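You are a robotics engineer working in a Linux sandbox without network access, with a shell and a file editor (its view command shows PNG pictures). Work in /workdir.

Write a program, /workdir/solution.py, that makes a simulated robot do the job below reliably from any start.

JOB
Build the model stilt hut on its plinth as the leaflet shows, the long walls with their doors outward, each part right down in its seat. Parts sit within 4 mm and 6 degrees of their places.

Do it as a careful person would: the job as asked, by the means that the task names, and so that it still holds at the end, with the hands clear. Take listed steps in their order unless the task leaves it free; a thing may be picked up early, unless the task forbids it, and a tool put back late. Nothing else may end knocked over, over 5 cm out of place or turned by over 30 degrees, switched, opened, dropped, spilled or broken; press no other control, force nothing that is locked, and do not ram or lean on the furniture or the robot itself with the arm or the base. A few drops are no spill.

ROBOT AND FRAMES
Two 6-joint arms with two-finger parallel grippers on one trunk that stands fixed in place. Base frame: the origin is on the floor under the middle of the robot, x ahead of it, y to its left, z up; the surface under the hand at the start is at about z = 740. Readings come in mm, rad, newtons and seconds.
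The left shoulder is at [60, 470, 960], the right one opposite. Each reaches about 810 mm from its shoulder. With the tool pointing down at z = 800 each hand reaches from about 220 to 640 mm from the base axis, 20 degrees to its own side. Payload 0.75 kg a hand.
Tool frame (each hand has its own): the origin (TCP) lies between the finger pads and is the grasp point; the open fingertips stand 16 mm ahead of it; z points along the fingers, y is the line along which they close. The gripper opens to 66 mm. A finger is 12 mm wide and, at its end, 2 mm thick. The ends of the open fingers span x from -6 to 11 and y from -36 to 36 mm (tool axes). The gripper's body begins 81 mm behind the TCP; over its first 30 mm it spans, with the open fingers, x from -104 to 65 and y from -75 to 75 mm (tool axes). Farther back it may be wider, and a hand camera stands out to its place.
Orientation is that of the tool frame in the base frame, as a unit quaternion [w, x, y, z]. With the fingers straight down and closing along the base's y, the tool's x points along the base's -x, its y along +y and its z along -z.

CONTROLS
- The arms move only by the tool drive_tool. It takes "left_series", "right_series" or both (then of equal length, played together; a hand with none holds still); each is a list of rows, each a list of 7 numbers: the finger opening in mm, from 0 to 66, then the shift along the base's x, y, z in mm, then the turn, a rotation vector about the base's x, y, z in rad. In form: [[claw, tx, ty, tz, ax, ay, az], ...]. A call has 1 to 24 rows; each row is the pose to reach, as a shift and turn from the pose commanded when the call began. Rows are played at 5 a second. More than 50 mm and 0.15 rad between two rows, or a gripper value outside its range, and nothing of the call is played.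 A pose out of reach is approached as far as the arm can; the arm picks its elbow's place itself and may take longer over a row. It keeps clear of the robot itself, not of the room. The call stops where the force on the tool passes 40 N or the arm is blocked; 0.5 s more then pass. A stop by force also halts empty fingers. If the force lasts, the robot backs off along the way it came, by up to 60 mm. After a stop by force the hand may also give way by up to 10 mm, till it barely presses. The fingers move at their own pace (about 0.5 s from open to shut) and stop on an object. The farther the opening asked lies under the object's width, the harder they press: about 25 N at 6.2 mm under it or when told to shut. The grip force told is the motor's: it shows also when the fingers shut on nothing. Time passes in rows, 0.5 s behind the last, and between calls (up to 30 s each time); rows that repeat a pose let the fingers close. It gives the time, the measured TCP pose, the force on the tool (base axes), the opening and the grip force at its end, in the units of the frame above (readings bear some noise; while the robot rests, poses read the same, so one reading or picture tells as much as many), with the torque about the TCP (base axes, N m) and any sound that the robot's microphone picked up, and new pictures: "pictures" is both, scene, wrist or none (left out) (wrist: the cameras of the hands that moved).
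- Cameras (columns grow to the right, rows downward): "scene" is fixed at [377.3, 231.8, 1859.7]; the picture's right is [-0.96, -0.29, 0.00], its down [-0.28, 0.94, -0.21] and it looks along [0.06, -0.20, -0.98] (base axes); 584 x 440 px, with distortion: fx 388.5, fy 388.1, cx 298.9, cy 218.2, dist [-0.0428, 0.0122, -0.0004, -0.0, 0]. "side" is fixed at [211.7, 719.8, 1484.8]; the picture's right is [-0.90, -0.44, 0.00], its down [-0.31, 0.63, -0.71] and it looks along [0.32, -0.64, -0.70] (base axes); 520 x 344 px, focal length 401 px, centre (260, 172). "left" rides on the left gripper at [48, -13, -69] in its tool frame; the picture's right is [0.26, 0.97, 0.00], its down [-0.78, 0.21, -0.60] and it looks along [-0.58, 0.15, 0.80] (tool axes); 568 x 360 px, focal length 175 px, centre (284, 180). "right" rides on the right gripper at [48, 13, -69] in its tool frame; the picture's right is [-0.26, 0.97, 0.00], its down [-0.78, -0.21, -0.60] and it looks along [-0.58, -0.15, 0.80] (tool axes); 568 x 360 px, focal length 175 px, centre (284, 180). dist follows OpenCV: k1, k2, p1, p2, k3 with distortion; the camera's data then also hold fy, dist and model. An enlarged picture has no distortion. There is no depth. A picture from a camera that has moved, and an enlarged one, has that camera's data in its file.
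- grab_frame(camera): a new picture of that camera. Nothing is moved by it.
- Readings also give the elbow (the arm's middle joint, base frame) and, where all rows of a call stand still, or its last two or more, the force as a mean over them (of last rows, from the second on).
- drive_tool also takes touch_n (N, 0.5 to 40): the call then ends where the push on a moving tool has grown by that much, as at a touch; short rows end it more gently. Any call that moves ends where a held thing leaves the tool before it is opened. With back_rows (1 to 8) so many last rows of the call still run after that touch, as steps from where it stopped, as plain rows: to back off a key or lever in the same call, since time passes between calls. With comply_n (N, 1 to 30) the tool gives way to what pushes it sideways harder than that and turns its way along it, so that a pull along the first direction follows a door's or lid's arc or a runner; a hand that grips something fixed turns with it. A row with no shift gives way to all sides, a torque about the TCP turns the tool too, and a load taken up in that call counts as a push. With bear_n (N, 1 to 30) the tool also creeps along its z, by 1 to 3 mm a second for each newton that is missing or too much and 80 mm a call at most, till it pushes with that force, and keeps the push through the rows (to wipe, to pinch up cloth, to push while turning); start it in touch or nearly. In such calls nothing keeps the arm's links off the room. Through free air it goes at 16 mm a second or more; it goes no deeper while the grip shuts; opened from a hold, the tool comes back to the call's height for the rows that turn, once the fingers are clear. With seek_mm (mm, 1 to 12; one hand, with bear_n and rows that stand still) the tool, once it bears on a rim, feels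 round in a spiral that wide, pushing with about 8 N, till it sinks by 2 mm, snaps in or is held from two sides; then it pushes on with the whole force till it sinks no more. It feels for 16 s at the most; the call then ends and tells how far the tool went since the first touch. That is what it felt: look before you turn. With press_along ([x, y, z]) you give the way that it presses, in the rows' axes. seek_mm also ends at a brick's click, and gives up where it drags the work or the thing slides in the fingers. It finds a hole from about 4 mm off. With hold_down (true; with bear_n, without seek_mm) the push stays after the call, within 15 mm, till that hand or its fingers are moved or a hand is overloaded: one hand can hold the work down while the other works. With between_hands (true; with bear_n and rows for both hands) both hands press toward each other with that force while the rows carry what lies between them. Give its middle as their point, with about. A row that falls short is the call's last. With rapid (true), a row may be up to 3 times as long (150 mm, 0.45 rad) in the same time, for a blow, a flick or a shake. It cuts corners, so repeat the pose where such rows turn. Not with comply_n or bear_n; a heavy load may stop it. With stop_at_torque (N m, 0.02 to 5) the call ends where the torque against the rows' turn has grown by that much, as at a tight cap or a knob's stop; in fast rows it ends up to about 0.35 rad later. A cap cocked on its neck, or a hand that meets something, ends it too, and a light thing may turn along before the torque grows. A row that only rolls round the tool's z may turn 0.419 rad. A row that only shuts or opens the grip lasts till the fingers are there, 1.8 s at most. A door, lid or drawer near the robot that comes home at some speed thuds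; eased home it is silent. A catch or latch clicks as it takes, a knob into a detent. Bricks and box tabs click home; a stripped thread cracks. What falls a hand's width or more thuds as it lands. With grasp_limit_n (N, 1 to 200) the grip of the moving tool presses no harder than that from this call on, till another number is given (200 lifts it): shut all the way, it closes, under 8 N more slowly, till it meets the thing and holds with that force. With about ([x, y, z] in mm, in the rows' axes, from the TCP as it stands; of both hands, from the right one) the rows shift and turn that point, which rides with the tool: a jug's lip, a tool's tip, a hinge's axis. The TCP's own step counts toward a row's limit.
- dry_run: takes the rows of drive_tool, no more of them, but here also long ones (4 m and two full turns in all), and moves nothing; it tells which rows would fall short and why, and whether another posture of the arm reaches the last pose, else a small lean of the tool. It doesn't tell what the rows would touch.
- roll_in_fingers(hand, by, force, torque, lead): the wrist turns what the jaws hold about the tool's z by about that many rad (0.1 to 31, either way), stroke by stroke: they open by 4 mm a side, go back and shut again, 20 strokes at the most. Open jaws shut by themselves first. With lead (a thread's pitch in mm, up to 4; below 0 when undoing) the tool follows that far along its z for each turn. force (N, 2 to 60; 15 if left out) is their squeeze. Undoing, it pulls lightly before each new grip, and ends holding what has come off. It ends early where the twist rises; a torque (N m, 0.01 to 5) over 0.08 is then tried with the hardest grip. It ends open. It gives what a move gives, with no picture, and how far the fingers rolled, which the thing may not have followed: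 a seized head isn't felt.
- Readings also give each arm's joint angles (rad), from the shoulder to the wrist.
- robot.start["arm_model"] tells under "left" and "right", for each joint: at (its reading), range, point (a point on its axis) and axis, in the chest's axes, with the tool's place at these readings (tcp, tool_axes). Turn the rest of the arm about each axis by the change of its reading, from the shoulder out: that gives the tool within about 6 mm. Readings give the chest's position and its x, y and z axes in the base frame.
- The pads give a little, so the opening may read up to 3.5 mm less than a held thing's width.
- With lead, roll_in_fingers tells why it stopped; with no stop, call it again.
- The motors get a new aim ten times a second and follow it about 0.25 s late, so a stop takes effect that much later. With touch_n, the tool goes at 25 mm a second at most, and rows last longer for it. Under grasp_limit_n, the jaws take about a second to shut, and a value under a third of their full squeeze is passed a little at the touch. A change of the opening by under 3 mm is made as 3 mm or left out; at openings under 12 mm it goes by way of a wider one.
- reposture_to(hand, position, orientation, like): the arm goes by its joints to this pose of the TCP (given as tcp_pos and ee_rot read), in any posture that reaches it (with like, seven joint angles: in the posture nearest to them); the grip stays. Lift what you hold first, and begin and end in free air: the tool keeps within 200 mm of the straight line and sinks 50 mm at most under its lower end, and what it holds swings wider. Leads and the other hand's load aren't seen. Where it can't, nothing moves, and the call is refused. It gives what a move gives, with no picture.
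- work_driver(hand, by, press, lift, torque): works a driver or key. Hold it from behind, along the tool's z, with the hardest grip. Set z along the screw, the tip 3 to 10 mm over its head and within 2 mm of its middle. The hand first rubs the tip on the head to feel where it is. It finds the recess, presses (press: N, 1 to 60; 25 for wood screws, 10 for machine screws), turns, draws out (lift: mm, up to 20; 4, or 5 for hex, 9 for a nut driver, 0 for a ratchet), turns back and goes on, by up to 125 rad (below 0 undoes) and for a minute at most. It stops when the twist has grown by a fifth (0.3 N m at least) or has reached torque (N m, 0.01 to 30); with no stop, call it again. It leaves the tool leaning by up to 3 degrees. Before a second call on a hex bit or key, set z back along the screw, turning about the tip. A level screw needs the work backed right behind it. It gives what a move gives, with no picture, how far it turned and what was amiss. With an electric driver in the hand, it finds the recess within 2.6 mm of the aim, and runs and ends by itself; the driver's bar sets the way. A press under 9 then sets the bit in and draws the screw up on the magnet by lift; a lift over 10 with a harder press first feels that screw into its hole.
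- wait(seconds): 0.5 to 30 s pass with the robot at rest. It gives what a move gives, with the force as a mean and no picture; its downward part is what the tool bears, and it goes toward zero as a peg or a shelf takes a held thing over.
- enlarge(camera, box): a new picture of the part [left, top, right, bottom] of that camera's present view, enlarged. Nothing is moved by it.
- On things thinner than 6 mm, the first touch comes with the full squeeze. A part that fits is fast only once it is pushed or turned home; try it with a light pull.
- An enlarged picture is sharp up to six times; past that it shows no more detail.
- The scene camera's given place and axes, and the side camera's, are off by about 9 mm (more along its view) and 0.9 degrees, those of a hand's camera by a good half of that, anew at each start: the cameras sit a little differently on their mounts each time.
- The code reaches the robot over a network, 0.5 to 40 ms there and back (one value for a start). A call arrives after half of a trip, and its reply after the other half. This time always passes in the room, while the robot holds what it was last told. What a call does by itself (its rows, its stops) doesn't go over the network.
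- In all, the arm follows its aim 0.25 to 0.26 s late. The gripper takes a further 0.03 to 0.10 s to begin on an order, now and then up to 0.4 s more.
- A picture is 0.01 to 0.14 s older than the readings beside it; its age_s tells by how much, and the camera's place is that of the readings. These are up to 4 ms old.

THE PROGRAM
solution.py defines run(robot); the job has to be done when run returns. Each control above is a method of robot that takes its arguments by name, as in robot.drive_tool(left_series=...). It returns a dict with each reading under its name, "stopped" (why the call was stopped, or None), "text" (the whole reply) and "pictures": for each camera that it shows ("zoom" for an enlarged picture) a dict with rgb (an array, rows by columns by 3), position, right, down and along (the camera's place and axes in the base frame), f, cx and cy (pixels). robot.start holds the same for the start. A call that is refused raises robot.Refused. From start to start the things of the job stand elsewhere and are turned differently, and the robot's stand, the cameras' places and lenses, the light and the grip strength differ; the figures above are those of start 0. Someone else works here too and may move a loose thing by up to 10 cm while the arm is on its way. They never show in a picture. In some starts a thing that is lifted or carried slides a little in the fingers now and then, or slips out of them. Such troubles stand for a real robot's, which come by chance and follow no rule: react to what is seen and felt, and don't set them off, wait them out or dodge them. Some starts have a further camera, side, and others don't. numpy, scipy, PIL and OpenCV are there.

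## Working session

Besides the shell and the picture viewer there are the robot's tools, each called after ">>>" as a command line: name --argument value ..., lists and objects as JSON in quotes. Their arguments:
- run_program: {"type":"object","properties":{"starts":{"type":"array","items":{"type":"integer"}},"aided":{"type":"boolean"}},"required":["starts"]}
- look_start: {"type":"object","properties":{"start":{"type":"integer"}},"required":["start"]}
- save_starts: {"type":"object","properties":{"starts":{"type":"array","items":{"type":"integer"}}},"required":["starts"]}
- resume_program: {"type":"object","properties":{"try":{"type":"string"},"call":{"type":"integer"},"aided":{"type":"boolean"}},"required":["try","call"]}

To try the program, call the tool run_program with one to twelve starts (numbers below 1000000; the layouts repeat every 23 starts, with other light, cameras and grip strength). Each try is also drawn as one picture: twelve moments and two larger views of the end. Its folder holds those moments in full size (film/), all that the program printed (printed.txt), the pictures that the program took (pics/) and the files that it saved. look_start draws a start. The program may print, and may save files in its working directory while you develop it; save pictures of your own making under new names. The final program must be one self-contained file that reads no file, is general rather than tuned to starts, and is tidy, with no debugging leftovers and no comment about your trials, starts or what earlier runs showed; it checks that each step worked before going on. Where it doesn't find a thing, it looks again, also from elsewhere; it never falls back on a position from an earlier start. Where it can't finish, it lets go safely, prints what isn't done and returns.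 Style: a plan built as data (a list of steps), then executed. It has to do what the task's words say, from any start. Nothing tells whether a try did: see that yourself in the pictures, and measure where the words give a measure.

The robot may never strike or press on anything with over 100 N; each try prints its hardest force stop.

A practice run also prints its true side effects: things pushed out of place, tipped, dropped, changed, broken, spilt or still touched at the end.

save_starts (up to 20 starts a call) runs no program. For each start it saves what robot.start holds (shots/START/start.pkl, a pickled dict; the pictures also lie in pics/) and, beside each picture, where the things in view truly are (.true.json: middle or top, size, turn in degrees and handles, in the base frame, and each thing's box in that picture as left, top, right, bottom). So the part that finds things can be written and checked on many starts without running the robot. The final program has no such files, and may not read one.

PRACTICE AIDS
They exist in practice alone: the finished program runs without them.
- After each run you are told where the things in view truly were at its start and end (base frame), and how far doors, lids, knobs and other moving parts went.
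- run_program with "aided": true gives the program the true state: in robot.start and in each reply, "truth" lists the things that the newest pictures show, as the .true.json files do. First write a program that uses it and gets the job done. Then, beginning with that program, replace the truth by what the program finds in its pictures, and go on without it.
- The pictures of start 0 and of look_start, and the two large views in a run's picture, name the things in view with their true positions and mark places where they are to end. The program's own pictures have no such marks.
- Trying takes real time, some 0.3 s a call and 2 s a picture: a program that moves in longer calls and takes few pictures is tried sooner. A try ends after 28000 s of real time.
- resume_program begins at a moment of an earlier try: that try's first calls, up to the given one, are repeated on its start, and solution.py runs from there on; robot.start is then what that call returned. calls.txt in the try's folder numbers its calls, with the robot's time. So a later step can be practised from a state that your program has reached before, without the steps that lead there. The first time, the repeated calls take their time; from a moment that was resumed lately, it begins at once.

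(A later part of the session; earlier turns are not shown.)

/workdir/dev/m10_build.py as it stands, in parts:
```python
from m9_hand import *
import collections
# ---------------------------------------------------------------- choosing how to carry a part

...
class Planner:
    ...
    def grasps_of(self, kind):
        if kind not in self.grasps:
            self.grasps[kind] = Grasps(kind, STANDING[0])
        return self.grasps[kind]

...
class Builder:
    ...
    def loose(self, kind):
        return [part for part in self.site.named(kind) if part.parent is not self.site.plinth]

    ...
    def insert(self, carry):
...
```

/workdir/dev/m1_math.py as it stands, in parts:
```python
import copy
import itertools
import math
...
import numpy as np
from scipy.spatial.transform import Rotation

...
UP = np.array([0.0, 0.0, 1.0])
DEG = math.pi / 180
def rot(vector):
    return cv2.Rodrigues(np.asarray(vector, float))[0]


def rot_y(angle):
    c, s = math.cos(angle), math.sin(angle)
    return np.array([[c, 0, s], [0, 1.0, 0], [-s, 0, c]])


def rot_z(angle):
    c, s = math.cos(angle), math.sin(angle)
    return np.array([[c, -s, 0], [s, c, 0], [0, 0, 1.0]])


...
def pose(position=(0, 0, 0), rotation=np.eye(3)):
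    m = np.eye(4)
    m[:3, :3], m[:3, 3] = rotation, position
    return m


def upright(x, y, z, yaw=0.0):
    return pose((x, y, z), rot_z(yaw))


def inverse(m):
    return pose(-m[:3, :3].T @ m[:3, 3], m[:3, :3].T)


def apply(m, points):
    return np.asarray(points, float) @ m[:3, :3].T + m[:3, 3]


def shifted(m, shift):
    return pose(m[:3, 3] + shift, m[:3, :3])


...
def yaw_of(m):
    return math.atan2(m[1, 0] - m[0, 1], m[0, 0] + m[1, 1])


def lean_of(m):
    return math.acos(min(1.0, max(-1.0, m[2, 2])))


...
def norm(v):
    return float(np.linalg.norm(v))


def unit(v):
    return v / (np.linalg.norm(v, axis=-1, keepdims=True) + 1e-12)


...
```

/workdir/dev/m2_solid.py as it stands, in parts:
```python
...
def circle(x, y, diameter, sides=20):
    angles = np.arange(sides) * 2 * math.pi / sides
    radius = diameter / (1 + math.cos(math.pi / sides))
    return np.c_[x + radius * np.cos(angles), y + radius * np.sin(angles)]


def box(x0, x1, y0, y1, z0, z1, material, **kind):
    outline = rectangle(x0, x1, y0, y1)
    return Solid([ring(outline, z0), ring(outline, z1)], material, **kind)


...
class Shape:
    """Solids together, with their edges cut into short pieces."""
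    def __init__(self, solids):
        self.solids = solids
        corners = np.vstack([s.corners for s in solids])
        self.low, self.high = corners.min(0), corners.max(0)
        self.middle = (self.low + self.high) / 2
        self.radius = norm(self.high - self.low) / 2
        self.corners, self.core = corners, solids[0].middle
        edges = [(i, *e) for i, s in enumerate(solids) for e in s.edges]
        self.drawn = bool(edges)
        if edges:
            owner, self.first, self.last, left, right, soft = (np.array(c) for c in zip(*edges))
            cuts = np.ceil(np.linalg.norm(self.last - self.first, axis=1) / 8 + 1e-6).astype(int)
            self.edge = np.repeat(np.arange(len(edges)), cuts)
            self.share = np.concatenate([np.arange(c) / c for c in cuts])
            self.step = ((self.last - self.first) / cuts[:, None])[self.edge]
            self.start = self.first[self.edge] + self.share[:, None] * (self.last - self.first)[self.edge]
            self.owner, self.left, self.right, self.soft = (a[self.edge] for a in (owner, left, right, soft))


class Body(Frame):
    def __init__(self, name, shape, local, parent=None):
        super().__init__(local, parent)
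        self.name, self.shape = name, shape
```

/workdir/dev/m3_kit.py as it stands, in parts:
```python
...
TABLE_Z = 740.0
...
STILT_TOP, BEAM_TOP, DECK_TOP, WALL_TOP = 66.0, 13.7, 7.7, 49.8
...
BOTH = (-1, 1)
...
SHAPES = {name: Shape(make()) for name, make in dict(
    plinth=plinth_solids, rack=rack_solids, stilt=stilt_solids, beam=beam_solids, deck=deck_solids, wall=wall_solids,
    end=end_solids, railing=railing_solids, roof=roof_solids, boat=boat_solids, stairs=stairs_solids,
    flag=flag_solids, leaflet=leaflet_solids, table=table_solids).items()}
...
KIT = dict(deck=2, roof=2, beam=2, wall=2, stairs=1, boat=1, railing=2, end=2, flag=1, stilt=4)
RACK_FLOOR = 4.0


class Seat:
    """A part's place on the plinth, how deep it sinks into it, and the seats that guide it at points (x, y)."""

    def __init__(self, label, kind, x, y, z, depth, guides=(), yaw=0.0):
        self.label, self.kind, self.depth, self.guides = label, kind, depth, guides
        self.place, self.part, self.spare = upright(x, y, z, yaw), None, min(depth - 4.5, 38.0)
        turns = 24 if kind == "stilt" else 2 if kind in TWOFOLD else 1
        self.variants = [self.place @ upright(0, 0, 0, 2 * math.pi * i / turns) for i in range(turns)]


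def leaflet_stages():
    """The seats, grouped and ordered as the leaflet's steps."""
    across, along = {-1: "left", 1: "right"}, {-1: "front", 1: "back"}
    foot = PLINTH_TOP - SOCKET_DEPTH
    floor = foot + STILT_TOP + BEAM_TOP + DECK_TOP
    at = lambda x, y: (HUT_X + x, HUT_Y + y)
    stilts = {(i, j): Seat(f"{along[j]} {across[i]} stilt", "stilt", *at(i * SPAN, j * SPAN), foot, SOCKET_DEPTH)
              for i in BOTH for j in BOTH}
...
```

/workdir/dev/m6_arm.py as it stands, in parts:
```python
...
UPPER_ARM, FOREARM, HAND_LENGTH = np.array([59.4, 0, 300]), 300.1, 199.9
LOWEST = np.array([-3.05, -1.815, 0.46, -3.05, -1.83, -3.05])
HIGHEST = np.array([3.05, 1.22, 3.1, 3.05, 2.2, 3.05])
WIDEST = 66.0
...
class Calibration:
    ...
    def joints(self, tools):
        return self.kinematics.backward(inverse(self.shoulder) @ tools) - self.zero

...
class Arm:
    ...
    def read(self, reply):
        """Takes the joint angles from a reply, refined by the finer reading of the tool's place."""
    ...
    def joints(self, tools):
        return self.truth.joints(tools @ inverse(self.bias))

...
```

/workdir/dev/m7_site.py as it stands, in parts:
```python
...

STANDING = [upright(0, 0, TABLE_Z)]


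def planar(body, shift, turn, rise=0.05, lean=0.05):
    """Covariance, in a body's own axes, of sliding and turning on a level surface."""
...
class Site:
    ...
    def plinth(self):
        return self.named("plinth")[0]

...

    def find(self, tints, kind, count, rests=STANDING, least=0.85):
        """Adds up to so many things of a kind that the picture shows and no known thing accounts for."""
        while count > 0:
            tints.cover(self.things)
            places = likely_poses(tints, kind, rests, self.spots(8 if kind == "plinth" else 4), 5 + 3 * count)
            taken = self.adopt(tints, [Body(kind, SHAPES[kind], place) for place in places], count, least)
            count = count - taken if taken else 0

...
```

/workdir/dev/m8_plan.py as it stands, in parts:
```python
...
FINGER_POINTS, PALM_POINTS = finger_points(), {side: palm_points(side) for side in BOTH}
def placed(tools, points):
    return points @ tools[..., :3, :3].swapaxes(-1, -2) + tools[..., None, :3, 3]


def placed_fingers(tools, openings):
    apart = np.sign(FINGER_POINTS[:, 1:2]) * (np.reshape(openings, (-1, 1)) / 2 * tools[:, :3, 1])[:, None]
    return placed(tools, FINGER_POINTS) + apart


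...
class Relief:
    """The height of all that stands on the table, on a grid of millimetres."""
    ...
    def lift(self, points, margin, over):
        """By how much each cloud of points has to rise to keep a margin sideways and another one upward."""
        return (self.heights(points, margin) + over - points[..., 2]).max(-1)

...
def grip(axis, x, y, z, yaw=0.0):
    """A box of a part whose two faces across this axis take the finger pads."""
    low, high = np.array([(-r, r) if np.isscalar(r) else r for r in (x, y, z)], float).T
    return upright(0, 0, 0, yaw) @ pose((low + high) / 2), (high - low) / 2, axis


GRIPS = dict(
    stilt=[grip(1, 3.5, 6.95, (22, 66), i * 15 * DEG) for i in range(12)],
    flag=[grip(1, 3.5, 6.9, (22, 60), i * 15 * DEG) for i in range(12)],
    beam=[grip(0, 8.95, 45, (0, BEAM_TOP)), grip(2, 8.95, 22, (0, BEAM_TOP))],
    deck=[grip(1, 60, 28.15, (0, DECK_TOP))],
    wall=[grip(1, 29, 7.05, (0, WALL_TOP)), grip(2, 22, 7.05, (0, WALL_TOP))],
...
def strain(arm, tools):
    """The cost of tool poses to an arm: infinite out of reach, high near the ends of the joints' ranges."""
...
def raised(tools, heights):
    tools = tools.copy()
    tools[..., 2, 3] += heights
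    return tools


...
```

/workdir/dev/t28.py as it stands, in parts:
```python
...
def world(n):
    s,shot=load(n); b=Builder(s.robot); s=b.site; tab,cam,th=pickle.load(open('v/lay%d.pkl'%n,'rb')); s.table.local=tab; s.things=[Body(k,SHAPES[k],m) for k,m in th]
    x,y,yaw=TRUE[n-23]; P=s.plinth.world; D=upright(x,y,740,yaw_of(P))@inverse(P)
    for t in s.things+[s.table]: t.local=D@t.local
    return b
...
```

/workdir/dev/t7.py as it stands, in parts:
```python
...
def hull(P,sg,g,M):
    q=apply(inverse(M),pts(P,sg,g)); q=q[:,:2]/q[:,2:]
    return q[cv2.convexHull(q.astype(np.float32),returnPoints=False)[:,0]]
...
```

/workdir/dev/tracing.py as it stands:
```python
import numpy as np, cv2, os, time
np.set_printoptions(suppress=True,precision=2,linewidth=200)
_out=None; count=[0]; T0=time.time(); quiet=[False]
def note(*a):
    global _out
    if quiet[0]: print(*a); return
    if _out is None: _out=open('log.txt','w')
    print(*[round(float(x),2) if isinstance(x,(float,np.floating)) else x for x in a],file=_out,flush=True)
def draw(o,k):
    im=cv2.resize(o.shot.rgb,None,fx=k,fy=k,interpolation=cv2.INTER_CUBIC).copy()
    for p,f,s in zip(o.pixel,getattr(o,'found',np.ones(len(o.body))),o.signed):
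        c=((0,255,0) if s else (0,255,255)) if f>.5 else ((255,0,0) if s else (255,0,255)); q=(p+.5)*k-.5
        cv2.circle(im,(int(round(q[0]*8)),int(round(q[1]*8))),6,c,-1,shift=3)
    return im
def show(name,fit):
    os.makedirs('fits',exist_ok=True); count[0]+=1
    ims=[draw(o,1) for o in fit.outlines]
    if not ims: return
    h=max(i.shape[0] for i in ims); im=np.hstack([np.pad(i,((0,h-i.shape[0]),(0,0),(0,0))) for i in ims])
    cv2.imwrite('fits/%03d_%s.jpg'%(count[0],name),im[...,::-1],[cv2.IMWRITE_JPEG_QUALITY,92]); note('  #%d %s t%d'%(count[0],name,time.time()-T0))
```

```bash
cd /workdir; cat > dev/t31.py <<'E'
"offline: plinth displacement study"
import sys; sys.path.insert(0,'/workdir/dev')
from t28 import *
import m8_plan
GRIPS['stairs']+=[grip(1,15,(-30.2+8.66*i,30.2),(9.87*i,9.87*(i+1))) for i in (2,3,4)]
def options():
    b=world(23); P=Body('plinth',SHAPES['plinth'],upright(500,0,740)); built=[P]; out=[]
    for stage in b.stages:
        for seat in stage:
            if seat.kind in('stilt',): continue
            g=b.planner.grasps_of(seat.kind)
            mates=[Body(s.kind,SHAPES[s.kind],s.place,P) for s in stage if s is not seat and seat.kind not in ('deck','wall','roof')]
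            rel=Relief(built+mates); tools=(P.world@np.array(seat.variants))[:,None]@g.tools; n=len(tools); tools=tools.reshape(-1,4,4); op=np.tile(np.minimum(g.widths+5,66),n)
            need=np.maximum(rel.lift(placed_fingers(tools,op),2,1.0),rel.lift(placed(tools,PALM_POINTS[1]),8,4))
            ok=need<=seat.spare; out.append((seat,inverse(P.world)@tools[ok],np.tile(g.costs,n)[ok]+0.5*(need[ok]>0)))
        built+=[Body(s.kind,SHAPES[s.kind],s.place,P) for s in stage]
    return out
OPT=options()
def cost(b,P):
    return np.array([min((np.maximum(strain(h,P@t),strain(h,raised(P@t,s.depth+12)))+c).min() for h in b.hands) for s,t,c in OPT])
def one(n):
    b=world(n); P=b.site.plinth.world; c=cost(b,P); txt='%d (%d,%d,%d) '%(n-23,*P[:2,3],yaw_of(P)/DEG)+' '.join('%s%.1f'%(s.kind[:2],x) for (s,_,_),x in zip(OPT,c) if x>2.8)
    if c.max()>4:
        for name,moves in (('shift',[(40*math.cos(a),40*math.sin(a),0) for a in np.arange(90,271,22.5)*DEG]),('turn',[(0,0,t) for t in(-22,-11,11,22)]),('both',[(40*math.cos(a),40*math.sin(a),t) for a in np.arange(90,271,45)*DEG for t in(-22,-11,11,22)])):
            r=sorted((cost(b,pose(P[:3,3]+(x,y,0),rot_z(t*DEG)@P[:3,:3])).max(),round(x),round(y),t) for x,y,t in moves)
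            txt+='\n      %s '%name+' '.join('%.1f(%d,%d,%d)'%e for e in r[:3])
    return txt
if __name__=='__main__':
    ns=[int(a)+23 for a in sys.argv[1:]] or range(23,46)
    with mp.Pool(2) as p:
        for r in p.imap(one,ns): print(r,flush=True)
E
time python3 dev/t31.py 2>&1
```

```text
0 (528,5,-96) de3.1
1 (473,-74,83) boinf stinf
      shift 2.6(-40,0,0) inf(-37,-15,0) inf(-37,15,0)
      turn inf(0,0,-22) inf(0,0,-11) inf(0,0,11)
      both 3.4(-28,-28,11) inf(-40,0,-22) inf(-40,0,-11)
2 (572,59,-90) deinf wainf ra2.9
      shift 2.7(-37,15,0) 2.7(-28,28,0) 2.7(-40,0,0)
      turn 2.8(0,0,22) 2.9(0,0,11) inf(0,0,-22)
      both 2.4(-28,-28,11) 2.5(-40,0,11) 2.5(-28,-28,22)
3 (469,-38,-87) 
4 (521,50,-85) 
5 (530,44,-91) de3.1
6 (540,-26,-92) de3.5
7 (492,90,-87) 
8 (542,-121,-91) 
9 (577,-20,-90) de3.0 deinf wainf
      shift 3.6(-37,-15,0) 3.8(-28,-28,0) 3.9(-40,0,0)
      turn 2.7(0,0,-22) 3.1(0,0,22) 3.9(0,0,-11)
      both 2.4(-40,0,-11) 2.5(-40,0,22) 2.5(-28,28,22)
10 (546,-51,-84) deinf wainf
      shift 2.5(-37,-15,0) 2.5(-28,-28,0) 2.6(-40,0,0)
      turn 2.5(0,0,-22) 2.6(0,0,22) 2.7(0,0,-11)
      both 2.3(-28,28,-22) 2.3(-28,28,11) 2.3(-40,0,-11)
11 (507,-75,-89) 
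12 (539,-84,1) rainf
      shift 2.6(-37,-15,0) 2.7(-28,-28,0) 2.7(-40,0,0)
      turn 2.5(0,0,-22) 2.8(0,0,-11) inf(0,0,11)
      both 2.2(-28,-28,-22) 2.2(-40,0,-22) 2.3(0,-40,-22)
13 (548,-25,-90) de5.1 wainf
      shift 2.4(-37,-15,0) 2.5(-28,-28,0) 2.6(-40,0,0)
      turn 2.5(0,0,-22) 2.7(0,0,-11) 2.7(0,0,22)
      both 2.2(-40,0,22) 2.2(-40,0,-11) 2.3(-28,28,-22)
14 (478,-70,-90) 
15 (485,-102,-92) 
16 (419,25,-167) 
17 (477,75,175) 
18 (457,73,-89) 
19 (546,-133,96) boinf stinf
      shift inf(-40,0,0) inf(-37,-15,0) inf(-37,15,0)
      turn inf(0,0,-22) inf(0,0,-11) inf(0,0,11)
      both inf(-40,0,-22) inf(-40,0,-11) inf(-40,0,11)
20 (484,23,-89) 
21 (576,29,-89) deinf wainf
      shift 3.1(-37,15,0) 3.3(-28,28,0) 3.4(-40,0,0)
      turn 2.8(0,0,22) 3.4(0,0,11) 3.6(0,0,-22)
      both 2.4(-40,0,11) 2.5(-28,-28,22) 2.5(-40,0,22)
22 (581,-11,-104) de3.8 wa3.3
real	0m4.910s
user	0m7.620s
sys	0m0.303s
```

```bash
cd /workdir; cat > dev/t32.py <<'E'
import sys; sys.path.insert(0,'/workdir/dev')
from t31 import *
for n in (19,1):
  b=world(23+n); P=b.site.plinth.world
  for d,T in ((46,27),(60,27),(80,27),(110,27),(46,45)):
    moves=[(d*math.cos(a),d*math.sin(a),t) for a in np.arange(135,271,15)*DEG for t in np.linspace(-T,T,7)]
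    r=sorted((cost(b,pose(P[:3,3]+(x,y,0),rot_z(t*DEG)@P[:3,:3])).max(),round(x),round(y),t) for x,y,t in moves)
    print(n,d,T,' '.join('%.1f(%d,%d,%d)'%e for e in r[:5]))
for s,t,c in OPT[-3:-1]:
    print(s.kind,sorted(set((round(math.degrees(math.atan2(m[1,2],m[0,2]))/10)*10 if m[2,2]>-.999 else 0,round(lean_of(-m)/DEG)) for m in t)))
b=world(23+11); part=[p for p in b.loose('beam') if p.world[0,3]>700][0]; g=b.planner.grasps_of('beam'); h=b.hands[0]
T=part.world@g.tools; q=h.truth.joints(T); i=np.argsort(-q[:,2])[:4]; print(part.world[:3,3],q[i],[lean_of(-t)/DEG for t in T[i]],T[i,:3,3], sorted(set(round(lean_of(-t)/DEG) for t in T)))
E
time python3 dev/t32.py 2>&1
```

```text
19 46 27 inf(-46,0,-27) inf(-46,0,-18) inf(-46,0,-9) inf(-46,0,0) inf(-46,0,9)
19 60 27 inf(-60,0,-27) inf(-60,0,-18) inf(-60,0,-9) inf(-60,0,0) inf(-60,0,9)
19 80 27 3.8(-77,-21,9) inf(-80,0,-27) inf(-80,0,-18) inf(-80,0,-9) inf(-80,0,0)
19 110 27 2.0(-110,0,0) 2.3(-106,-28,9) 2.5(-110,0,9) 2.9(-95,-55,9) 2.9(-106,28,0)
19 46 45 inf(-46,0,-45) inf(-46,0,-30) inf(-46,0,-15) inf(-46,0,0) inf(-46,0,15)
1 46 27 2.3(-46,0,0) 2.5(-44,-12,0) 2.5(-40,-23,9) 2.5(-33,-33,9) 2.7(-44,-12,9)
1 60 27 1.9(-60,0,0) 2.0(-52,-30,9) 2.0(-58,-16,0) 2.0(-42,-42,9) 2.1(-58,-16,9)
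1 80 27 1.7(-80,0,0) 1.7(-69,-40,9) 1.7(-77,-21,0) 1.8(-77,-21,9) 1.9(-57,-57,9)
1 110 27 1.4(-106,-28,9) 1.5(-106,28,-9) 1.5(-110,0,9) 1.5(-106,28,0) 1.5(-110,0,0)
1 46 45 2.3(-46,0,0) 2.3(-40,-23,-45) 2.5(-44,-12,-45) 2.5(-33,-33,-45) 2.5(-44,-12,0)
boat [(90, 23), (90, 32), (90, 40), (90, 46), (90, 51), (90, 57), (180, 46), (180, 51), (180, 57)]
stairs [(90, 12), (90, 23), (90, 32), (90, 40), (90, 46), (90, 51), (90, 57)]
[742.59 290.56 739.93] [[ 0.02  1.16  0.96  1.28  0.75 -1.79]
 [ 0.04  1.15  0.91  1.08  0.75 -1.59]
 [ 0.03  1.19  0.9   1.26  0.75 -1.74]
 [ 0.04  1.16  0.9   1.08  0.75 -1.59]] [56.99029719367747, 50.99029742361182, 56.99029719367747, 50.99029742361182] [[716.2  325.29 759.52]
 [716.61 324.76 760.42]
 [721.95 317.73 759.52]
 [716.6  324.76 756.92]] [0, 12, 23, 32, 40, 46, 51, 57]
real	0m17.099s
user	0m16.250s
sys	0m0.211s
```

```bash
cd /workdir; mkdir -p bak; cp dev/m*.py bak/; python3 - <<'E'
import re
def sub(f,a,b,n=1):
    s=open(f).read(); assert s.count(a)>=1,(f,a); open(f,'w').write(s.replace(a,b) if n==0 else s.replace(a,b,n))
f='dev/m1_math.py'
sub(f,"import copy\nimport itertools","import collections\nimport itertools")
sub(f,"from scipy.spatial.transform import Rotation","from scipy.spatial import ConvexHull\nfrom scipy.spatial.transform import Rotation")
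f='dev/m2_solid.py'
sub(f,"angles = np.arange(sides) * 2 * math.pi / sides","angles = (np.arange(sides) + 0.5) * 2 * math.pi / sides")
sub(f,"""        self.corners, self.core = corners, solids[0].middle
""","""        self.corners, self.core = corners, solids[0].middle
        massive = [s for s in solids if not s.paint]
        self.centre = np.average([s.middle for s in massive], 0, [ConvexHull(s.corners).volume for s in massive])
        self.hull = ConvexHull(np.vstack([s.corners for s in massive])).equations
""")
sub(f,"""        self.name, self.shape = name, shape
""","""        self.name, self.shape = name, shape

    @property
    def corners(self):
        return apply(self.world, self.shape.corners)

    @property
    def middle(self):
        return apply(self.world, self.shape.middle)
""")
f='dev/m3_kit.py'
sub(f,"RACK_FLOOR = 4.0\n",'''RACK_FLOOR = 4.0
SIDES, ENDS, TOP = [(1, 0, 0), (-1, 0, 0)], [(0, 1, 0), (0, -1, 0)], [(0, 0, 1)]
OTHER_FACES = dict(
    stilt=SIDES[:1], flag=[(math.cos(a * DEG), math.sin(a * DEG), 0) for a in (-101, -54, 0, 54, 101)], beam=SIDES + ENDS,
    deck=[(0, 0.3, 1)], wall=ENDS + SIDES, end=SIDES + ENDS + TOP, railing=SIDES + ENDS + TOP, boat=ENDS + TOP,
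    roof=SIDES + [(0, 1, 1), (0, -1, 1)], stairs=SIDES + [(0, 1, 0), (0, -1, 1)])


def resting(shape, down):
    """The pose in which a shape rests on the table, on the firm face of its hull that looks most nearly this way."""
    normals, offsets = shape.hull[:, :3], shape.hull[:, 3]
    feet = shape.centre - normals * (normals @ shape.centre + offsets)[:, None]
    firm = shape.hull[(feet @ normals.T + offsets).max(1) < 0.01]
    face = firm[np.argmax(firm[:, :3] @ down)]
    return pose((0, 0, TABLE_Z - face[3]), Rotation.align_vectors([-UP], [face[:3]])[0].as_matrix())


STANDING = upright(0, 0, TABLE_Z)
RESTS = {kind: [STANDING] + [resting(SHAPES[kind], down) for down in faces] for kind, faces in OTHER_FACES.items()}
''')
E
cat > dev/m8_plan.py <<'E'
from m7_site import *
# ---------------------------------------------------------------- room for the hand

FINGER_RINGS = [(16, -2.6, 7.3, 0.2, 1.75), (-24, -16.1, 16.5, 0.2, 19.5), (-52, -27, 27, 0.2, 29), (-78, -25, 25, 0.2, 39)]
REACH = 597.0
SPARE_ANGLE = np.array([0.07, 0.04, 0.07, 0.07, 0.07, 0.07])


def skin(x0, x1, y0, y1, z0, z1, pitch):
    """Points all over a box."""
    lines = [np.linspace(a, b, math.ceil(abs(b - a) / pitch) + 1) for a, b in ((x0, x1), (y0, y1), (z0, z1))]
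    points = np.stack(np.meshgrid(*lines), -1).reshape(-1, 3)
    on_face = ((points == (x0, y0, z0)) | (points == (x1, y1, z1)))[:, :2 + (z0 != z1)]
    return points[on_face.any(1)]


def finger_points():
    rings, heights = np.array(FINGER_RINGS[::-1]), (16, 13, 9, 5, 0, -5, -11, -17, -24, -31, -38, -45, -52, -60, -69, -78)
    one = np.vstack([skin(*(np.interp(z, rings[:, 0], column) for column in rings.T[1:]), z, z, 6 - z / 12) for z in heights])
    return np.vstack([one, one * (1, -1, 1)])


def palm_points(side):
    boxes = [(-32, 28, -79, 79, -108, -78), (28, 64, -13 * side - 13, -13 * side + 13, -97, -70),
             (-112, -58, -27, 27, -139, -99), (-58, 22, -34, 34, -139, -108), (-34, 34, -38, 38, -235, -139)]
    return np.vstack([skin(*b, 16 if b[5] > -139 else 25) for b in boxes])


FINGER_POINTS, PALM_POINTS = finger_points(), {side: palm_points(side) for side in BOTH}


def placed_fingers(tools, openings):
    apart = np.sign(FINGER_POINTS[:, 1:2]) * (np.reshape(openings, (-1, 1)) / 2 * tools[:, :3, 1])[:, None]
    return placed(tools, FINGER_POINTS) + apart


def forearms(arm, tools):
    """Points along the forearm for each tool pose."""
    wrist, lift = tools[:, :3, 3] - HAND_LENGTH * tools[:, :3, 2], arm.truth.joints(tools)[:, 1:2]
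    outward, (a, _, b) = unit((wrist - arm.shoulder[:3, 3]) * (1, 1, 0)), UPPER_ARM
    elbow = arm.shoulder[:3, 3] + outward * (a * np.cos(lift) + b * np.sin(lift)) + UP * (b * np.cos(lift) - a * np.sin(lift))
    return np.linspace(wrist, elbow, 10, axis=1)


def hand_lift(relief, arm, tools, openings, margin):
    """By how much a hand has to rise from each pose to keep a margin from everything."""
    return np.max([relief.lift(placed_fingers(tools, openings), margin, 1.0), relief.lift(forearms(arm, tools), 44, 45),
                   relief.lift(placed(tools, PALM_POINTS[arm.side]), 8 if margin < 4 else 12, 2 + margin)], axis=0)


def strain(arm, tools):
    """The cost of tool poses to an arm: infinite out of reach, high near the ends of the joints' ranges."""
    q = arm.truth.joints(tools) + arm.truth.zero
    room = np.minimum(q - LOWEST, HIGHEST - q)
    room[..., 4] = np.minimum(room[..., 4], q[..., 4] - 0.15)
    wrist = tools[..., :2, 3] - HAND_LENGTH * tools[..., :2, 2] - arm.shoulder[:2, 3]
    cost = 1.5 * np.exp(-np.maximum(room, 0) / 0.17).sum(-1) + 0.5 * (np.arccos(np.clip(-tools[..., 2, 2], -1, 1)) / (45 * DEG)) ** 2
    return np.where((room > SPARE_ANGLE).all(-1) & (np.linalg.norm(wrist, axis=-1) > 170), cost, np.inf)


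def raised(tools, heights):
    tools = tools.copy()
    tools[..., 2, 3] += heights
    return tools


def lifted(arm, tool, height):
    """A tool pose raised, and drawn toward the shoulder as far as it takes to keep it in reach."""
    tool = raised(tool, height)
    wrist = tool[:3, 3] - HAND_LENGTH * tool[:3, 2] - arm.truth.shoulder[:3, 3]
    excess = norm(wrist[:2]) - math.sqrt(REACH ** 2 - wrist[2] ** 2)
    return shifted(tool, -max(excess, 0) * unit(wrist * (1, 1, 0)))


def rate_tools(arm, relief, tools, openings, rise, spare=0.0):
    """Costs of tool poses that the hand has to leave straight upward, and how far above each it may have to stay."""
    keys = np.round(np.c_[tools.reshape(-1, 16), openings] + 0.00123, 2)
    first, back = np.unique(keys, axis=0, return_index=True, return_inverse=True)[1:]
    tools, openings, back = tools[first], np.minimum(openings[first], WIDEST), back.ravel()
    cost, lift = np.maximum(strain(arm, tools), strain(arm, raised(tools, rise))), np.zeros(len(tools))
    rows = np.flatnonzero(np.isfinite(cost))
    extra = np.full(len(tools), np.inf)
    for margin, penalty in ((2, 1.2), (4, 0.4), (7, 0.0)):
        needed = np.maximum(hand_lift(relief, arm, tools[rows], openings[rows], margin), 0)
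        rows, needed = rows[needed <= spare], needed[needed <= spare]
        price = penalty + 0.5 * (needed > 0) + 1.5 * needed / max(spare, 1)
        better = price < extra[rows]
        extra[rows[better]], lift[rows[better]] = price[better], needed[better]
    return (cost + extra)[back], lift[back]


# ---------------------------------------------------------------- grasps

TILTS = np.array([0, 12, 23, 32, 40, 46, 51, 57]) * DEG
PAD = np.array([(2.35 + x - 0.06 * (16 - z), 0, z) for z in np.arange(-5, 16, 2.0) for x in np.arange(-11, 12, 2.0)
                if abs(x) < 5 + 0.28 * (16 - z)])
TIP, PAD_MIDDLE = np.array([2.35, 0, 16]), np.array([1.5, 0, 7])


def grip(axis, x, y, z, yaw=0.0):
    """A box of a part whose two faces across this axis take the finger pads."""
    low, high = np.array([(-r, r) if np.isscalar(r) else r for r in (x, y, z)], float).T
    return upright(0, 0, 0, yaw) @ pose((low + high) / 2), (high - low) / 2, axis


GRIPS = dict(
    stilt=[grip(1, 5.6, 6.95, (22, 66), i * 15 * DEG) for i in range(12)],
    flag=[grip(1, 5.6, 6.9, (22, 60), i * 15 * DEG) for i in range(12)],
    beam=[grip(0, 8.95, 45, (0, BEAM_TOP)), grip(2, 8.95, 22, (0, BEAM_TOP))]
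    + [grip(0, 8.95, span, (0, BEAM_TOP)) for span in ((30, 56.6), (-56.6, -30))]
    + [grip(2, 8.95, span, (0, BEAM_TOP)) for span in ((34, 56.6), (-56.6, -34))],
    deck=[grip(1, 60, 28.15, (0, DECK_TOP))],
    wall=[grip(1, 29, 7.05, (0, WALL_TOP)), grip(2, 22, 7.05, (0, WALL_TOP))],
    end=[grip(axis, 6.95, 20.65, (0, 49)) for axis in range(3)],
    railing=[grip(0, 5.85, 45, (24.1, 31.8)), grip(2, 5.85, 45, (0, 31.8))],
    roof=[grip(1, 27.6, 6.8, (33.9, 44.4)), grip(0, 27.85, 14, (0, 29)), grip(2, 27.6, 6.8, (0, 44.4))],
    boat=[grip(1, 20, 13, (0, 14.1)), grip(0, 13.8, 7.8, (14.1, 23.2)), grip(2, 13.8, 7.8, (0, 23.2))],
    stairs=[grip(0, 15, (-13, 30.2), (0, 29.6)), grip(0, 15, (4.5, 30.2), (20, 49.3))]
    + [grip(1, 15, (-30.2 + 8.66 * i, 30.2), (9.87 * i, 9.87 * (i + 1))) for i in (2, 3, 4)])


def poses_of(positions, rotations):
    poses = np.tile(np.eye(4), (len(positions), 1, 1))
    poses[:, :3, :3], poses[:, :3, 3] = rotations, positions
    return poses


def on_faces(kind, rest, centre, half, axis):
    """Tool poses with the pads on two faces of a resting part, with their widths and costs."""
    level = unit(np.cross(centre[:3, axis], UP))
    length, height = abs(level @ centre[:3, :3]) @ half, abs(centre[2, :3]) @ half
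    bites = sorted({min(bite, 2 * height - 1.2) for bite in (9, 15, 24, 38)})
    steps = np.linspace(-1, 1, 2 * int(length // 11) + 1) * (length - 7) * (length >= 11)
    for tilt, way in itertools.product(np.union1d(-TILTS, TILTS), BOTH):
        closing = way * centre[:3, axis]
        ahead = math.sin(tilt) * level + math.cos(tilt) * np.cross(centre[:3, axis], level)
        rotation = np.array([np.cross(closing, ahead), closing, ahead]).T
        lowest = (rotation @ TIP)[2] - 5 * abs(rotation[2, 0])
        spots = np.array([centre[:3, 3] + (step - rotation @ (2, 0, 8) @ level) * level + (height - bite - lowest) * UP
                          for step in steps for bite in bites])
        tools = poses_of(spots - np.outer((spots - centre[:3, 3]) @ closing, closing), rotation)
        pads = placed(tools, PAD)
        on = (abs(placed(inverse(centre), pads)) <= half + 1e-6).all(-1)
        area = 4.0 * on.sum(1)
        touch = (pads * on[..., None]).sum(1) / (on.sum(1)[:, None] + 1e-9)
        lever = np.linalg.norm(touch - apply(rest, SHAPES[kind].centre), axis=1)
        cost = 70 / (area + 1) + (lever / 36) ** 2
        yield tools[area > 30], np.full(len(tools), 2 * half[axis])[area > 30], cost[area > 30]


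class Grasps:
    """Ways to hold a part: tool poses in its frame, those in which the fingers close on it, widths and costs."""

    def __init__(self, kind, tools, widths, costs, entries=None):
        self.kind, self.tools, self.widths, self.costs = kind, tools, widths, costs
        self.entries = tools if entries is None else entries

    @classmethod
    def of(cls, kind, rest, slant=0.2):
        """All the ways to take a part that rests in some pose."""
        found = [g for centre, half, axis in GRIPS[kind] if abs((rest @ centre)[2, axis]) < slant
                 for g in on_faces(kind, rest, rest @ centre, half, axis)]
        tools, widths, costs = (np.concatenate(column) for column in zip((np.zeros((0, 4, 4)), [], []), *found))
        return cls(kind, inverse(rest) @ tools, widths, costs).unhindered(rest, 2.4)

    def __len__(self):
        return len(self.tools)

    def some(self, rows):
        return Grasps(self.kind, self.tools[rows], self.widths[rows], self.costs[rows], self.entries[rows])

    def priced(self, extra):
        return Grasps(self.kind, self.tools, self.widths, self.costs + extra, self.entries).some(np.isfinite(extra))

    def varied(self):
        """The cheapest grasp of each orientation."""
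        order = np.argsort(self.costs)
        firsts = np.unique(np.round(self.tools[order, :3, :3] + 0.00123, 2), axis=0, return_index=True)[1]
        return self.some(order[np.sort(firsts)[:60]])

    def unhindered(self, place, gap):
        """Those with which the hand, so much wider open, can come down on the part at a place and leave it upward."""
        part, tools = Body(self.kind, SHAPES[self.kind], place), place @ self.entries
        relief = Relief([part], np.rint(part.middle[:2] - 120), (240, 240))
        return self.some((relief.lift(placed_fingers(tools, self.widths + gap), 0, 0.5) < 0)
                         & (relief.lift(placed(tools, PALM_POINTS[1]), 8, 4) < 0))

    def suited(self, rest):
        """Those that can also put the part down in another resting pose."""
        tools = rest @ self.tools
        rows = (abs(tools[:, 2, 1]) < 0.5) & (tools[:, 2, 2] < -math.cos(62 * DEG))
        return self.some(np.isin(self.tools[:, 0, 3], Grasps(self.kind, self.tools, self.widths, self.costs).some(rows).unhindered(rest, 2.4).tools[:, 0, 3]))

    def leaned(self, place, angle):
        """The narrow ones, begun with the hand leaning across the part, which then tips into the closing fingers."""
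        narrow = self.some(self.widths < 30)
        tools = place @ narrow.tools
        turns = Rotation.from_rotvec(angle * unit(np.cross(tools[:, :3, 1], UP)).reshape(-1, 3)).as_matrix()
        turned = turns @ tools[:, :3, :3]
        entries = inverse(place) @ poses_of(tools[:, :3, 3] + (tools[:, :3, :3] - turned) @ PAD_MIDDLE, turned)
        return Grasps(self.kind, narrow.tools, narrow.widths, narrow.costs + 1 + 5 * abs(angle), entries).unhindered(place, 10)
E
```

```text
(no output)
```

```bash
cd /workdir; python3 - <<'E'
def sub(f,a,b):
    s=open(f).read(); assert s.count(a)==1,(f,a,s.count(a)); open(f,'w').write(s.replace(a,b))
f='dev/m8_plan.py'
s=open(f).read(); s=s[:s.index("class Grasps:")]
s+='''def clear_of_itself(kind, place, tools, openings):
    """Whether the hand can come down on a part at a place and leave it upward, for tool poses in the part's frame."""
    part, tools = Body(kind, SHAPES[kind], place), place @ tools
    relief = Relief([part], np.rint(part.middle[:2] - 120), (240, 240))
    return (relief.lift(placed_fingers(tools, openings), 0, 0.5) < 0) & (relief.lift(placed(tools, PALM_POINTS[1]), 8, 4) < 0)


class Grasps:
    """Ways to hold a part: tool poses in its frame, widths, costs and the tool poses in which the fingers close."""

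    def __init__(self, kind, tools, widths, costs, entries=None):
        self.kind, self.tools, self.widths, self.costs = kind, tools, widths, costs
        self.entries = tools if entries is None else entries

    @classmethod
    def of(cls, kind, rest, slant=0.2):
        """All the ways to take a part that rests in some pose."""
        found = [g for centre, half, axis in GRIPS[kind] if abs((rest @ centre)[2, axis]) < slant
                 for g in on_faces(kind, rest, rest @ centre, half, axis)]
        tools, widths, costs = (np.concatenate(column) for column in zip((np.zeros((0, 4, 4)), [], []), *found))
        tools = inverse(rest) @ tools
        return cls(kind, tools, widths, costs).some(clear_of_itself(kind, rest, tools, widths + 2.4))

    def __len__(self):
        return len(self.tools)

    def some(self, rows):
        return Grasps(self.kind, self.tools[rows], self.widths[rows], self.costs[rows], self.entries[rows])

    def priced(self, extra):
        return Grasps(self.kind, self.tools, self.widths, self.costs + extra, self.entries).some(np.isfinite(extra))

    def varied(self):
        """The cheapest grasp of each orientation."""
        order = np.argsort(self.costs)
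        firsts = np.unique(np.round(self.tools[order, :3, :3] + 0.00123, 2), axis=0, return_index=True)[1]
        return self.some(order[np.sort(firsts)[:60]])

    def suited(self, rest):
        """Those that can also put the part down in this resting pose."""
        heights = (rest @ self.tools)[:, 2]
        level = self.some((abs(heights[:, 1]) < 0.2) & (heights[:, 2] < -math.cos(62 * DEG)))
        return level.some(clear_of_itself(self.kind, rest, level.tools, level.widths + 2.4))

    def leaned(self, place, angle):
        """The narrow ones, begun with the hand leaning across the part, which then tips into the closing fingers."""
        narrow = self.some(self.widths < 30)
        tools = place @ narrow.tools
        turned = np.array([rot(angle * unit(np.cross(tool[:3, 1], UP))) @ tool[:3, :3] for tool in tools]).reshape(-1, 3, 3)
        entries = inverse(place) @ poses_of(tools[:, :3, 3] + (tools[:, :3, :3] - turned) @ PAD_MIDDLE, turned)
        leaned = Grasps(self.kind, narrow.tools, narrow.widths, narrow.costs + 1 + 5 * abs(angle), entries)
        return leaned.some(clear_of_itself(self.kind, place, entries, narrow.widths + 9))


POINTINGS = np.array([rot_z(heading * DEG) @ rot_y(math.pi - tilt * DEG) @ rot_z(roll * DEG) for tilt in (0, 15, 28, 40)
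                      for heading in range(0, 360, 20 if tilt else 360) for roll in range(0, 360, 30)])


def pointing_at(point):
    """Tool poses of many orientations with the shut fingertips at a point."""
    return poses_of(point - POINTINGS @ TIP, POINTINGS)
'''
open(f,'w').write(s)
sub(f,'''    beam=[grip(0, 8.95, 45, (0, BEAM_TOP)), grip(2, 8.95, 22, (0, BEAM_TOP))]
    + [grip(0, 8.95, span, (0, BEAM_TOP)) for span in ((30, 56.6), (-56.6, -30))]
    + [grip(2, 8.95, span, (0, BEAM_TOP)) for span in ((34, 56.6), (-56.6, -34))],
''','''    beam=[grip(0, 8.95, 45, (0, BEAM_TOP))] + [grip(2, 8.95, y, (0, BEAM_TOP)) for y in (22, (34, 56.6), (-56.6, -34))],
''')
sub(f,'''    wall=[grip(1, 29, 7.05, (0, WALL_TOP)), grip(2, 22, 7.05, (0, WALL_TOP))],
''','''    wall=[grip(1, 29, 7.05, (0, WALL_TOP))] + [grip(2, x, 7.05, (0, WALL_TOP)) for x in (22, (34, 53.9), (-53.9, -34))]
    + [grip(1, x, (-7.05, 10.55), (0, 46)) for x in ((42, 53.9), (-53.9, -42))],
''')
sub('dev/m1_math.py','''def shifted(m, shift):''','''def placed(poses, points):
    """Points in each of many poses."""
    return points @ poses[..., :3, :3].swapaxes(-1, -2) + poses[..., None, :3, 3]


def shifted(m, shift):''')
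# relief goes to the kit's module
old=open('bak/m8_plan.py').read()
rel=old[old.index("class Relief:"):old.index("    def hand_lift")].rstrip()+"\n"
open('dev/m3_kit.py','a').write('\n\nPLATFORM = Body("platform", Shape([box(-300, 195, -620, 620, 700, 838, "black", drawn=False)]), np.eye(4))\n\n\n'+rel)
sub('dev/m7_site.py',"STANDING = [upright(0, 0, TABLE_Z)]\n\n\n","\n")
sub('dev/m7_site.py',"rests=STANDING,","rests=(STANDING,),")
E
cat > dev/t33.py <<'E'
import sys; sys.path.insert(0,'/workdir/dev')
from m8_plan import *
import time
for k,rs in RESTS.items():
    t=time.time(); print(k,SHAPES[k].centre)
    for i,r in enumerate(rs):
        g=Grasps.of(k,r); print('   ',i,-r[2,:3],'h %.1f'%(apply(r,SHAPES[k].corners)[:,2].min()-740),len(g),{j:'%d/%.1f'%(len(s),s.costs.min()) for j,q in enumerate(rs) if j!=i and len(s:=g.suited(q))})
    print('   t',round(time.time()-t,1))
E
python3 dev/t33.py
```

```text
stilt [-0.   -0.   25.23]
    0 [-0. -0. -1.] h 0.0 1416 {}
    1 [ 1. -0. -0.] h 0.0 138 {0: '37/0.6'}
   t 0.2
flag [-0.43 -0.   42.71]
    0 [-0. -0. -1.] h 0.0 466 {}
    1 [-0.2  -0.98 -0.  ] h 0.0 198 {0: '7/0.8'}
    2 [ 0.59 -0.81  0.  ] h 0.0 198 {}
    3 [ 1. -0. -0.] h 0.0 138 {0: '33/0.5'}
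    4 [0.59 0.81 0.  ] h 0.0 198 {}
    5 [-0.2   0.98 -0.  ] h 0.0 198 {0: '7/0.8'}
   t 0.3
beam [-0.   0.   7.7]
    0 [-0. -0. -1.] h 0.0 424 {3: '114/0.4', 4: '114/0.4'}
    1 [ 1. -0. -0.] h 0.0 544 {3: '51/1.7', 4: '51/1.7'}
    2 [-1. -0. -0.] h 0.0 544 {3: '51/1.7', 4: '51/1.7'}
    3 [ 0.  1. -0.] h 0.0 210 {}
    4 [-0. -1. -0.] h 0.0 210 {}
   t 0.2
deck [-0.   -0.    3.92]
    0 [-0. -0. -1.] h 0.0 232 {}
    1 [0.   0.28 0.96] h 0.0 0 {}
   t 0.0
wall [ 0.    0.26 25.1 ]
    0 [-0. -0. -1.] h 0.0 544 {3: '36/2.1', 4: '36/2.1'}
    1 [ 0.  1. -0.] h 0.0 234 {3: '16/1.9', 4: '16/1.9'}
    2 [-0. -1. -0.] h -0.1 220 {3: '14/1.9', 4: '14/1.9'}
    3 [ 1. -0. -0.] h 0.0 428 {0: '84/2.1', 1: '21/1.9'}
    4 [-1. -0. -0.] h 0.0 428 {0: '84/2.1', 1: '21/1.9'}
   t 0.3
end [ 0.   0.  24.5]
    0 [-0. -0. -1.] h 0.0 456 {3: '62/0.2', 4: '62/0.2'}
    1 [ 1. -0. -0.] h -0.0 384 {0: '46/0.4', 3: '22/0.4', 4: '22/0.4', 5: '46/0.4'}
    2 [-1. -0. -0.] h -0.0 384 {0: '46/0.4', 3: '22/0.4', 4: '22/0.4', 5: '46/0.4'}
    3 [ 0.  1. -0.] h 0.0 648 {0: '116/0.2', 5: '116/0.2'}
    4 [-0. -1. -0.] h 0.0 648 {0: '116/0.2', 5: '116/0.2'}
    5 [ 0. -0.  1.] h 0.0 456 {3: '62/0.2', 4: '62/0.2'}
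   t 0.2
railing [ 0.    0.   14.24]
    0 [-0. -0. -1.] h 0.0 248 {3: '75/1.1', 4: '75/1.1'}
    1 [ 1.   -0.    0.09] h 0.0 222 {3: '58/0.7', 4: '66/0.7'}
    2 [-1.   -0.    0.09] h 0.0 222 {3: '66/0.7', 4: '58/0.7'}
    3 [ 0.  1. -0.] h 0.0 193 {0: '36/0.8'}
    4 [-0. -1. -0.] h 0.0 193 {0: '36/0.8'}
    5 [ 0. -0.  1.] h 0.0 0 {}
   t 0.2
boat [ 0.   -0.    8.56]
    0 [-0. -0. -1.] h 0.0 170 {1: '5/0.9', 2: '5/0.9'}
    1 [ 0.  1. -0.] h 0.0 156 {}
    2 [-0. -1. -0.] h 0.0 156 {}
    3 [ 0. -0.  1.] h 0.0 156 {}
   t 0.1
roof [-0.    0.   15.72]
    0 [-0. -0. -1.] h 0.0 606 {1: '72/0.9', 2: '72/0.9'}
    1 [ 1. -0. -0.] h 0.0 116 {}
    2 [-1. -0. -0.] h 0.0 116 {}
    3 [0.   0.66 0.75] h 0.0 257 {4: '91/0.2'}
    4 [-0.   -0.66  0.75] h 0.0 257 {3: '91/0.2'}
   t 0.1
stairs [ 0.    8.63 24.61]
    0 [-0. -0. -1.] h 0.0 912 {1: '44/0.5', 2: '44/0.5', 3: '106/0.2'}
    1 [ 1. -0. -0.] h 0.0 0 {}
    2 [-1. -0. -0.] h 0.0 0 {}
    3 [ 0.  1. -0.] h 0.0 630 {0: '131/0.3'}
    4 [-0.   -0.75  0.66] h 0.0 626 {}
   t 0.2
```

```bash
cd /workdir; python3 - <<'E'
def sub(f,a,b):
    s=open(f).read(); assert s.count(a)==1,(f,a,s.count(a)); open(f,'w').write(s.replace(a,b))
f='dev/m8_plan.py'
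sub(f,'''    def of(cls, kind, rest, slant=0.2):
        """All the ways to take a part that rests in some pose."""
        found = [g for centre, half, axis in GRIPS[kind] if abs((rest @ centre)[2, axis]) < slant
                 for g in on_faces(kind, rest, rest @ centre, half, axis)]
        tools, widths, costs = (np.concatenate(column) for column in zip((np.zeros((0, 4, 4)), [], []), *found))
        tools = inverse(rest) @ tools
        return cls(kind, tools, widths, costs).some(clear_of_itself(kind, rest, tools, widths + 2.4))
''','''    def of(cls, kind, rests, slant=0.2):
        """The grasps from above on a part in any of these resting poses, on faces that slant no more than so much."""
        found = [(inverse(rest) @ tools, widths, costs) for rest in rests for centre, half, axis in GRIPS[kind]
                 if abs((rest @ centre)[2, axis]) < slant for tools, widths, costs in on_faces(kind, rest, rest @ centre, half, axis)]
        return cls(kind, *(np.concatenate(column) for column in zip((np.zeros((0, 4, 4)), [], []), *found)))
''')
sub(f,'''    def suited(self, rest):
        """Those that can also put the part down in this resting pose."""
        heights = (rest @ self.tools)[:, 2]
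        level = self.some((abs(heights[:, 1]) < 0.2) & (heights[:, 2] < -math.cos(62 * DEG)))
''','''    def suited(self, rest, slant=0.2):
        """Those that can take the part or put it down in this resting pose."""
        heights = (rest @ self.tools)[:, 2]
        level = self.some((abs(heights[:, 1]) < slant) & (heights[:, 2] < -math.cos(62 * DEG)))
''')
sub(f,"grip(2, 5.85, 45, (0, 31.8))],","grip(2, 5.85, 45, (0, 31.8)), grip(0, 8, 45, (0, 7.6))],")
E
cat > dev/t33.py <<'E'
import sys; sys.path.insert(0,'/workdir/dev')
from m8_plan import *
import time
for k,rs in RESTS.items():
    t=time.time(); pool=Grasps.of(k,rs); print(k,len(pool),len(Grasps.of(k,rs[:1]).suited(rs[0])),end=': ')
    for i,r in enumerate(rs):
        g=pool.suited(r); print(' |',i,len(g),' '.join('>%d:%d/%.1f'%(j,len(s),s.costs.min()) for j,q in enumerate(rs) if j!=i and (i or j<2) and len(s:=g.suited(q))),end='')
    print('   t',round(time.time()-t,1))
E
python3 dev/t33.py
```

```text
stilt 1620 1416:  | 0 1474 >1:37/0.6 | 1 138 >0:37/0.6   t 0.3
flag 3060 466:  | 0 544 >1:7/0.8 | 1 198 >0:7/0.8 | 2 198  | 3 138 >0:33/0.5 | 4 198  | 5 198 >0:7/0.8   t 0.4
beam 3000 424:  | 0 424  | 1 544 >3:51/1.7 >4:51/1.7 | 2 544 >3:51/1.7 >4:51/1.7 | 3 520 >0:114/0.4 >1:51/1.7 >2:51/1.7 | 4 520 >0:114/0.4 >1:51/1.7 >2:51/1.7   t 0.3
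deck 330 232:  | 0 232  | 1 0    t 0.0
wall 4440 544:  | 0 788  | 1 302 >3:37/1.9 >4:37/1.9 | 2 220 >3:14/1.9 >4:14/1.9 | 3 508 >0:120/2.1 >1:37/1.9 >2:14/1.9 | 4 508 >0:120/2.1 >1:37/1.9 >2:14/1.9   t 0.4
end 3360 456:  | 0 876 >1:46/0.4 | 1 384 >0:46/0.4 >3:22/0.4 >4:22/0.4 >5:46/0.4 | 2 384 >0:46/0.4 >3:22/0.4 >4:22/0.4 >5:46/0.4 | 3 852 >0:178/0.2 >1:22/0.4 >2:22/0.4 >5:178/0.2 | 4 852 >0:178/0.2 >1:22/0.4 >2:22/0.4 >5:178/0.2 | 5 876 >1:46/0.4 >2:46/0.4 >3:178/0.2 >4:178/0.2   t 0.3
railing 2880 436:  | 0 508  | 1 222 >3:58/0.7 >4:66/0.7 | 2 222 >3:66/0.7 >4:58/0.7 | 3 896 >0:156/0.8 >1:58/0.7 >2:66/0.7 >5:111/0.8 | 4 896 >0:156/0.8 >1:66/0.7 >2:58/0.7 >5:111/0.8 | 5 320 >3:111/0.8 >4:111/0.8   t 0.3
boat 900 170:  | 0 170 >1:5/0.9 | 1 163 >0:5/0.9 | 2 163 >0:5/0.9 | 3 156    t 0.1
roof 1702 606:  | 0 606 >1:72/0.9 | 1 188 >0:72/0.9 | 2 188 >0:72/0.9 | 3 360 >4:182/0.2 | 4 360 >3:182/0.2   t 0.2
stairs 3130 912:  | 0 1084 >1:44/0.5 | 1 48 >0:44/0.5 | 2 48 >0:44/0.5 | 3 758 >0:237/0.2 | 4 626    t 0.3
```

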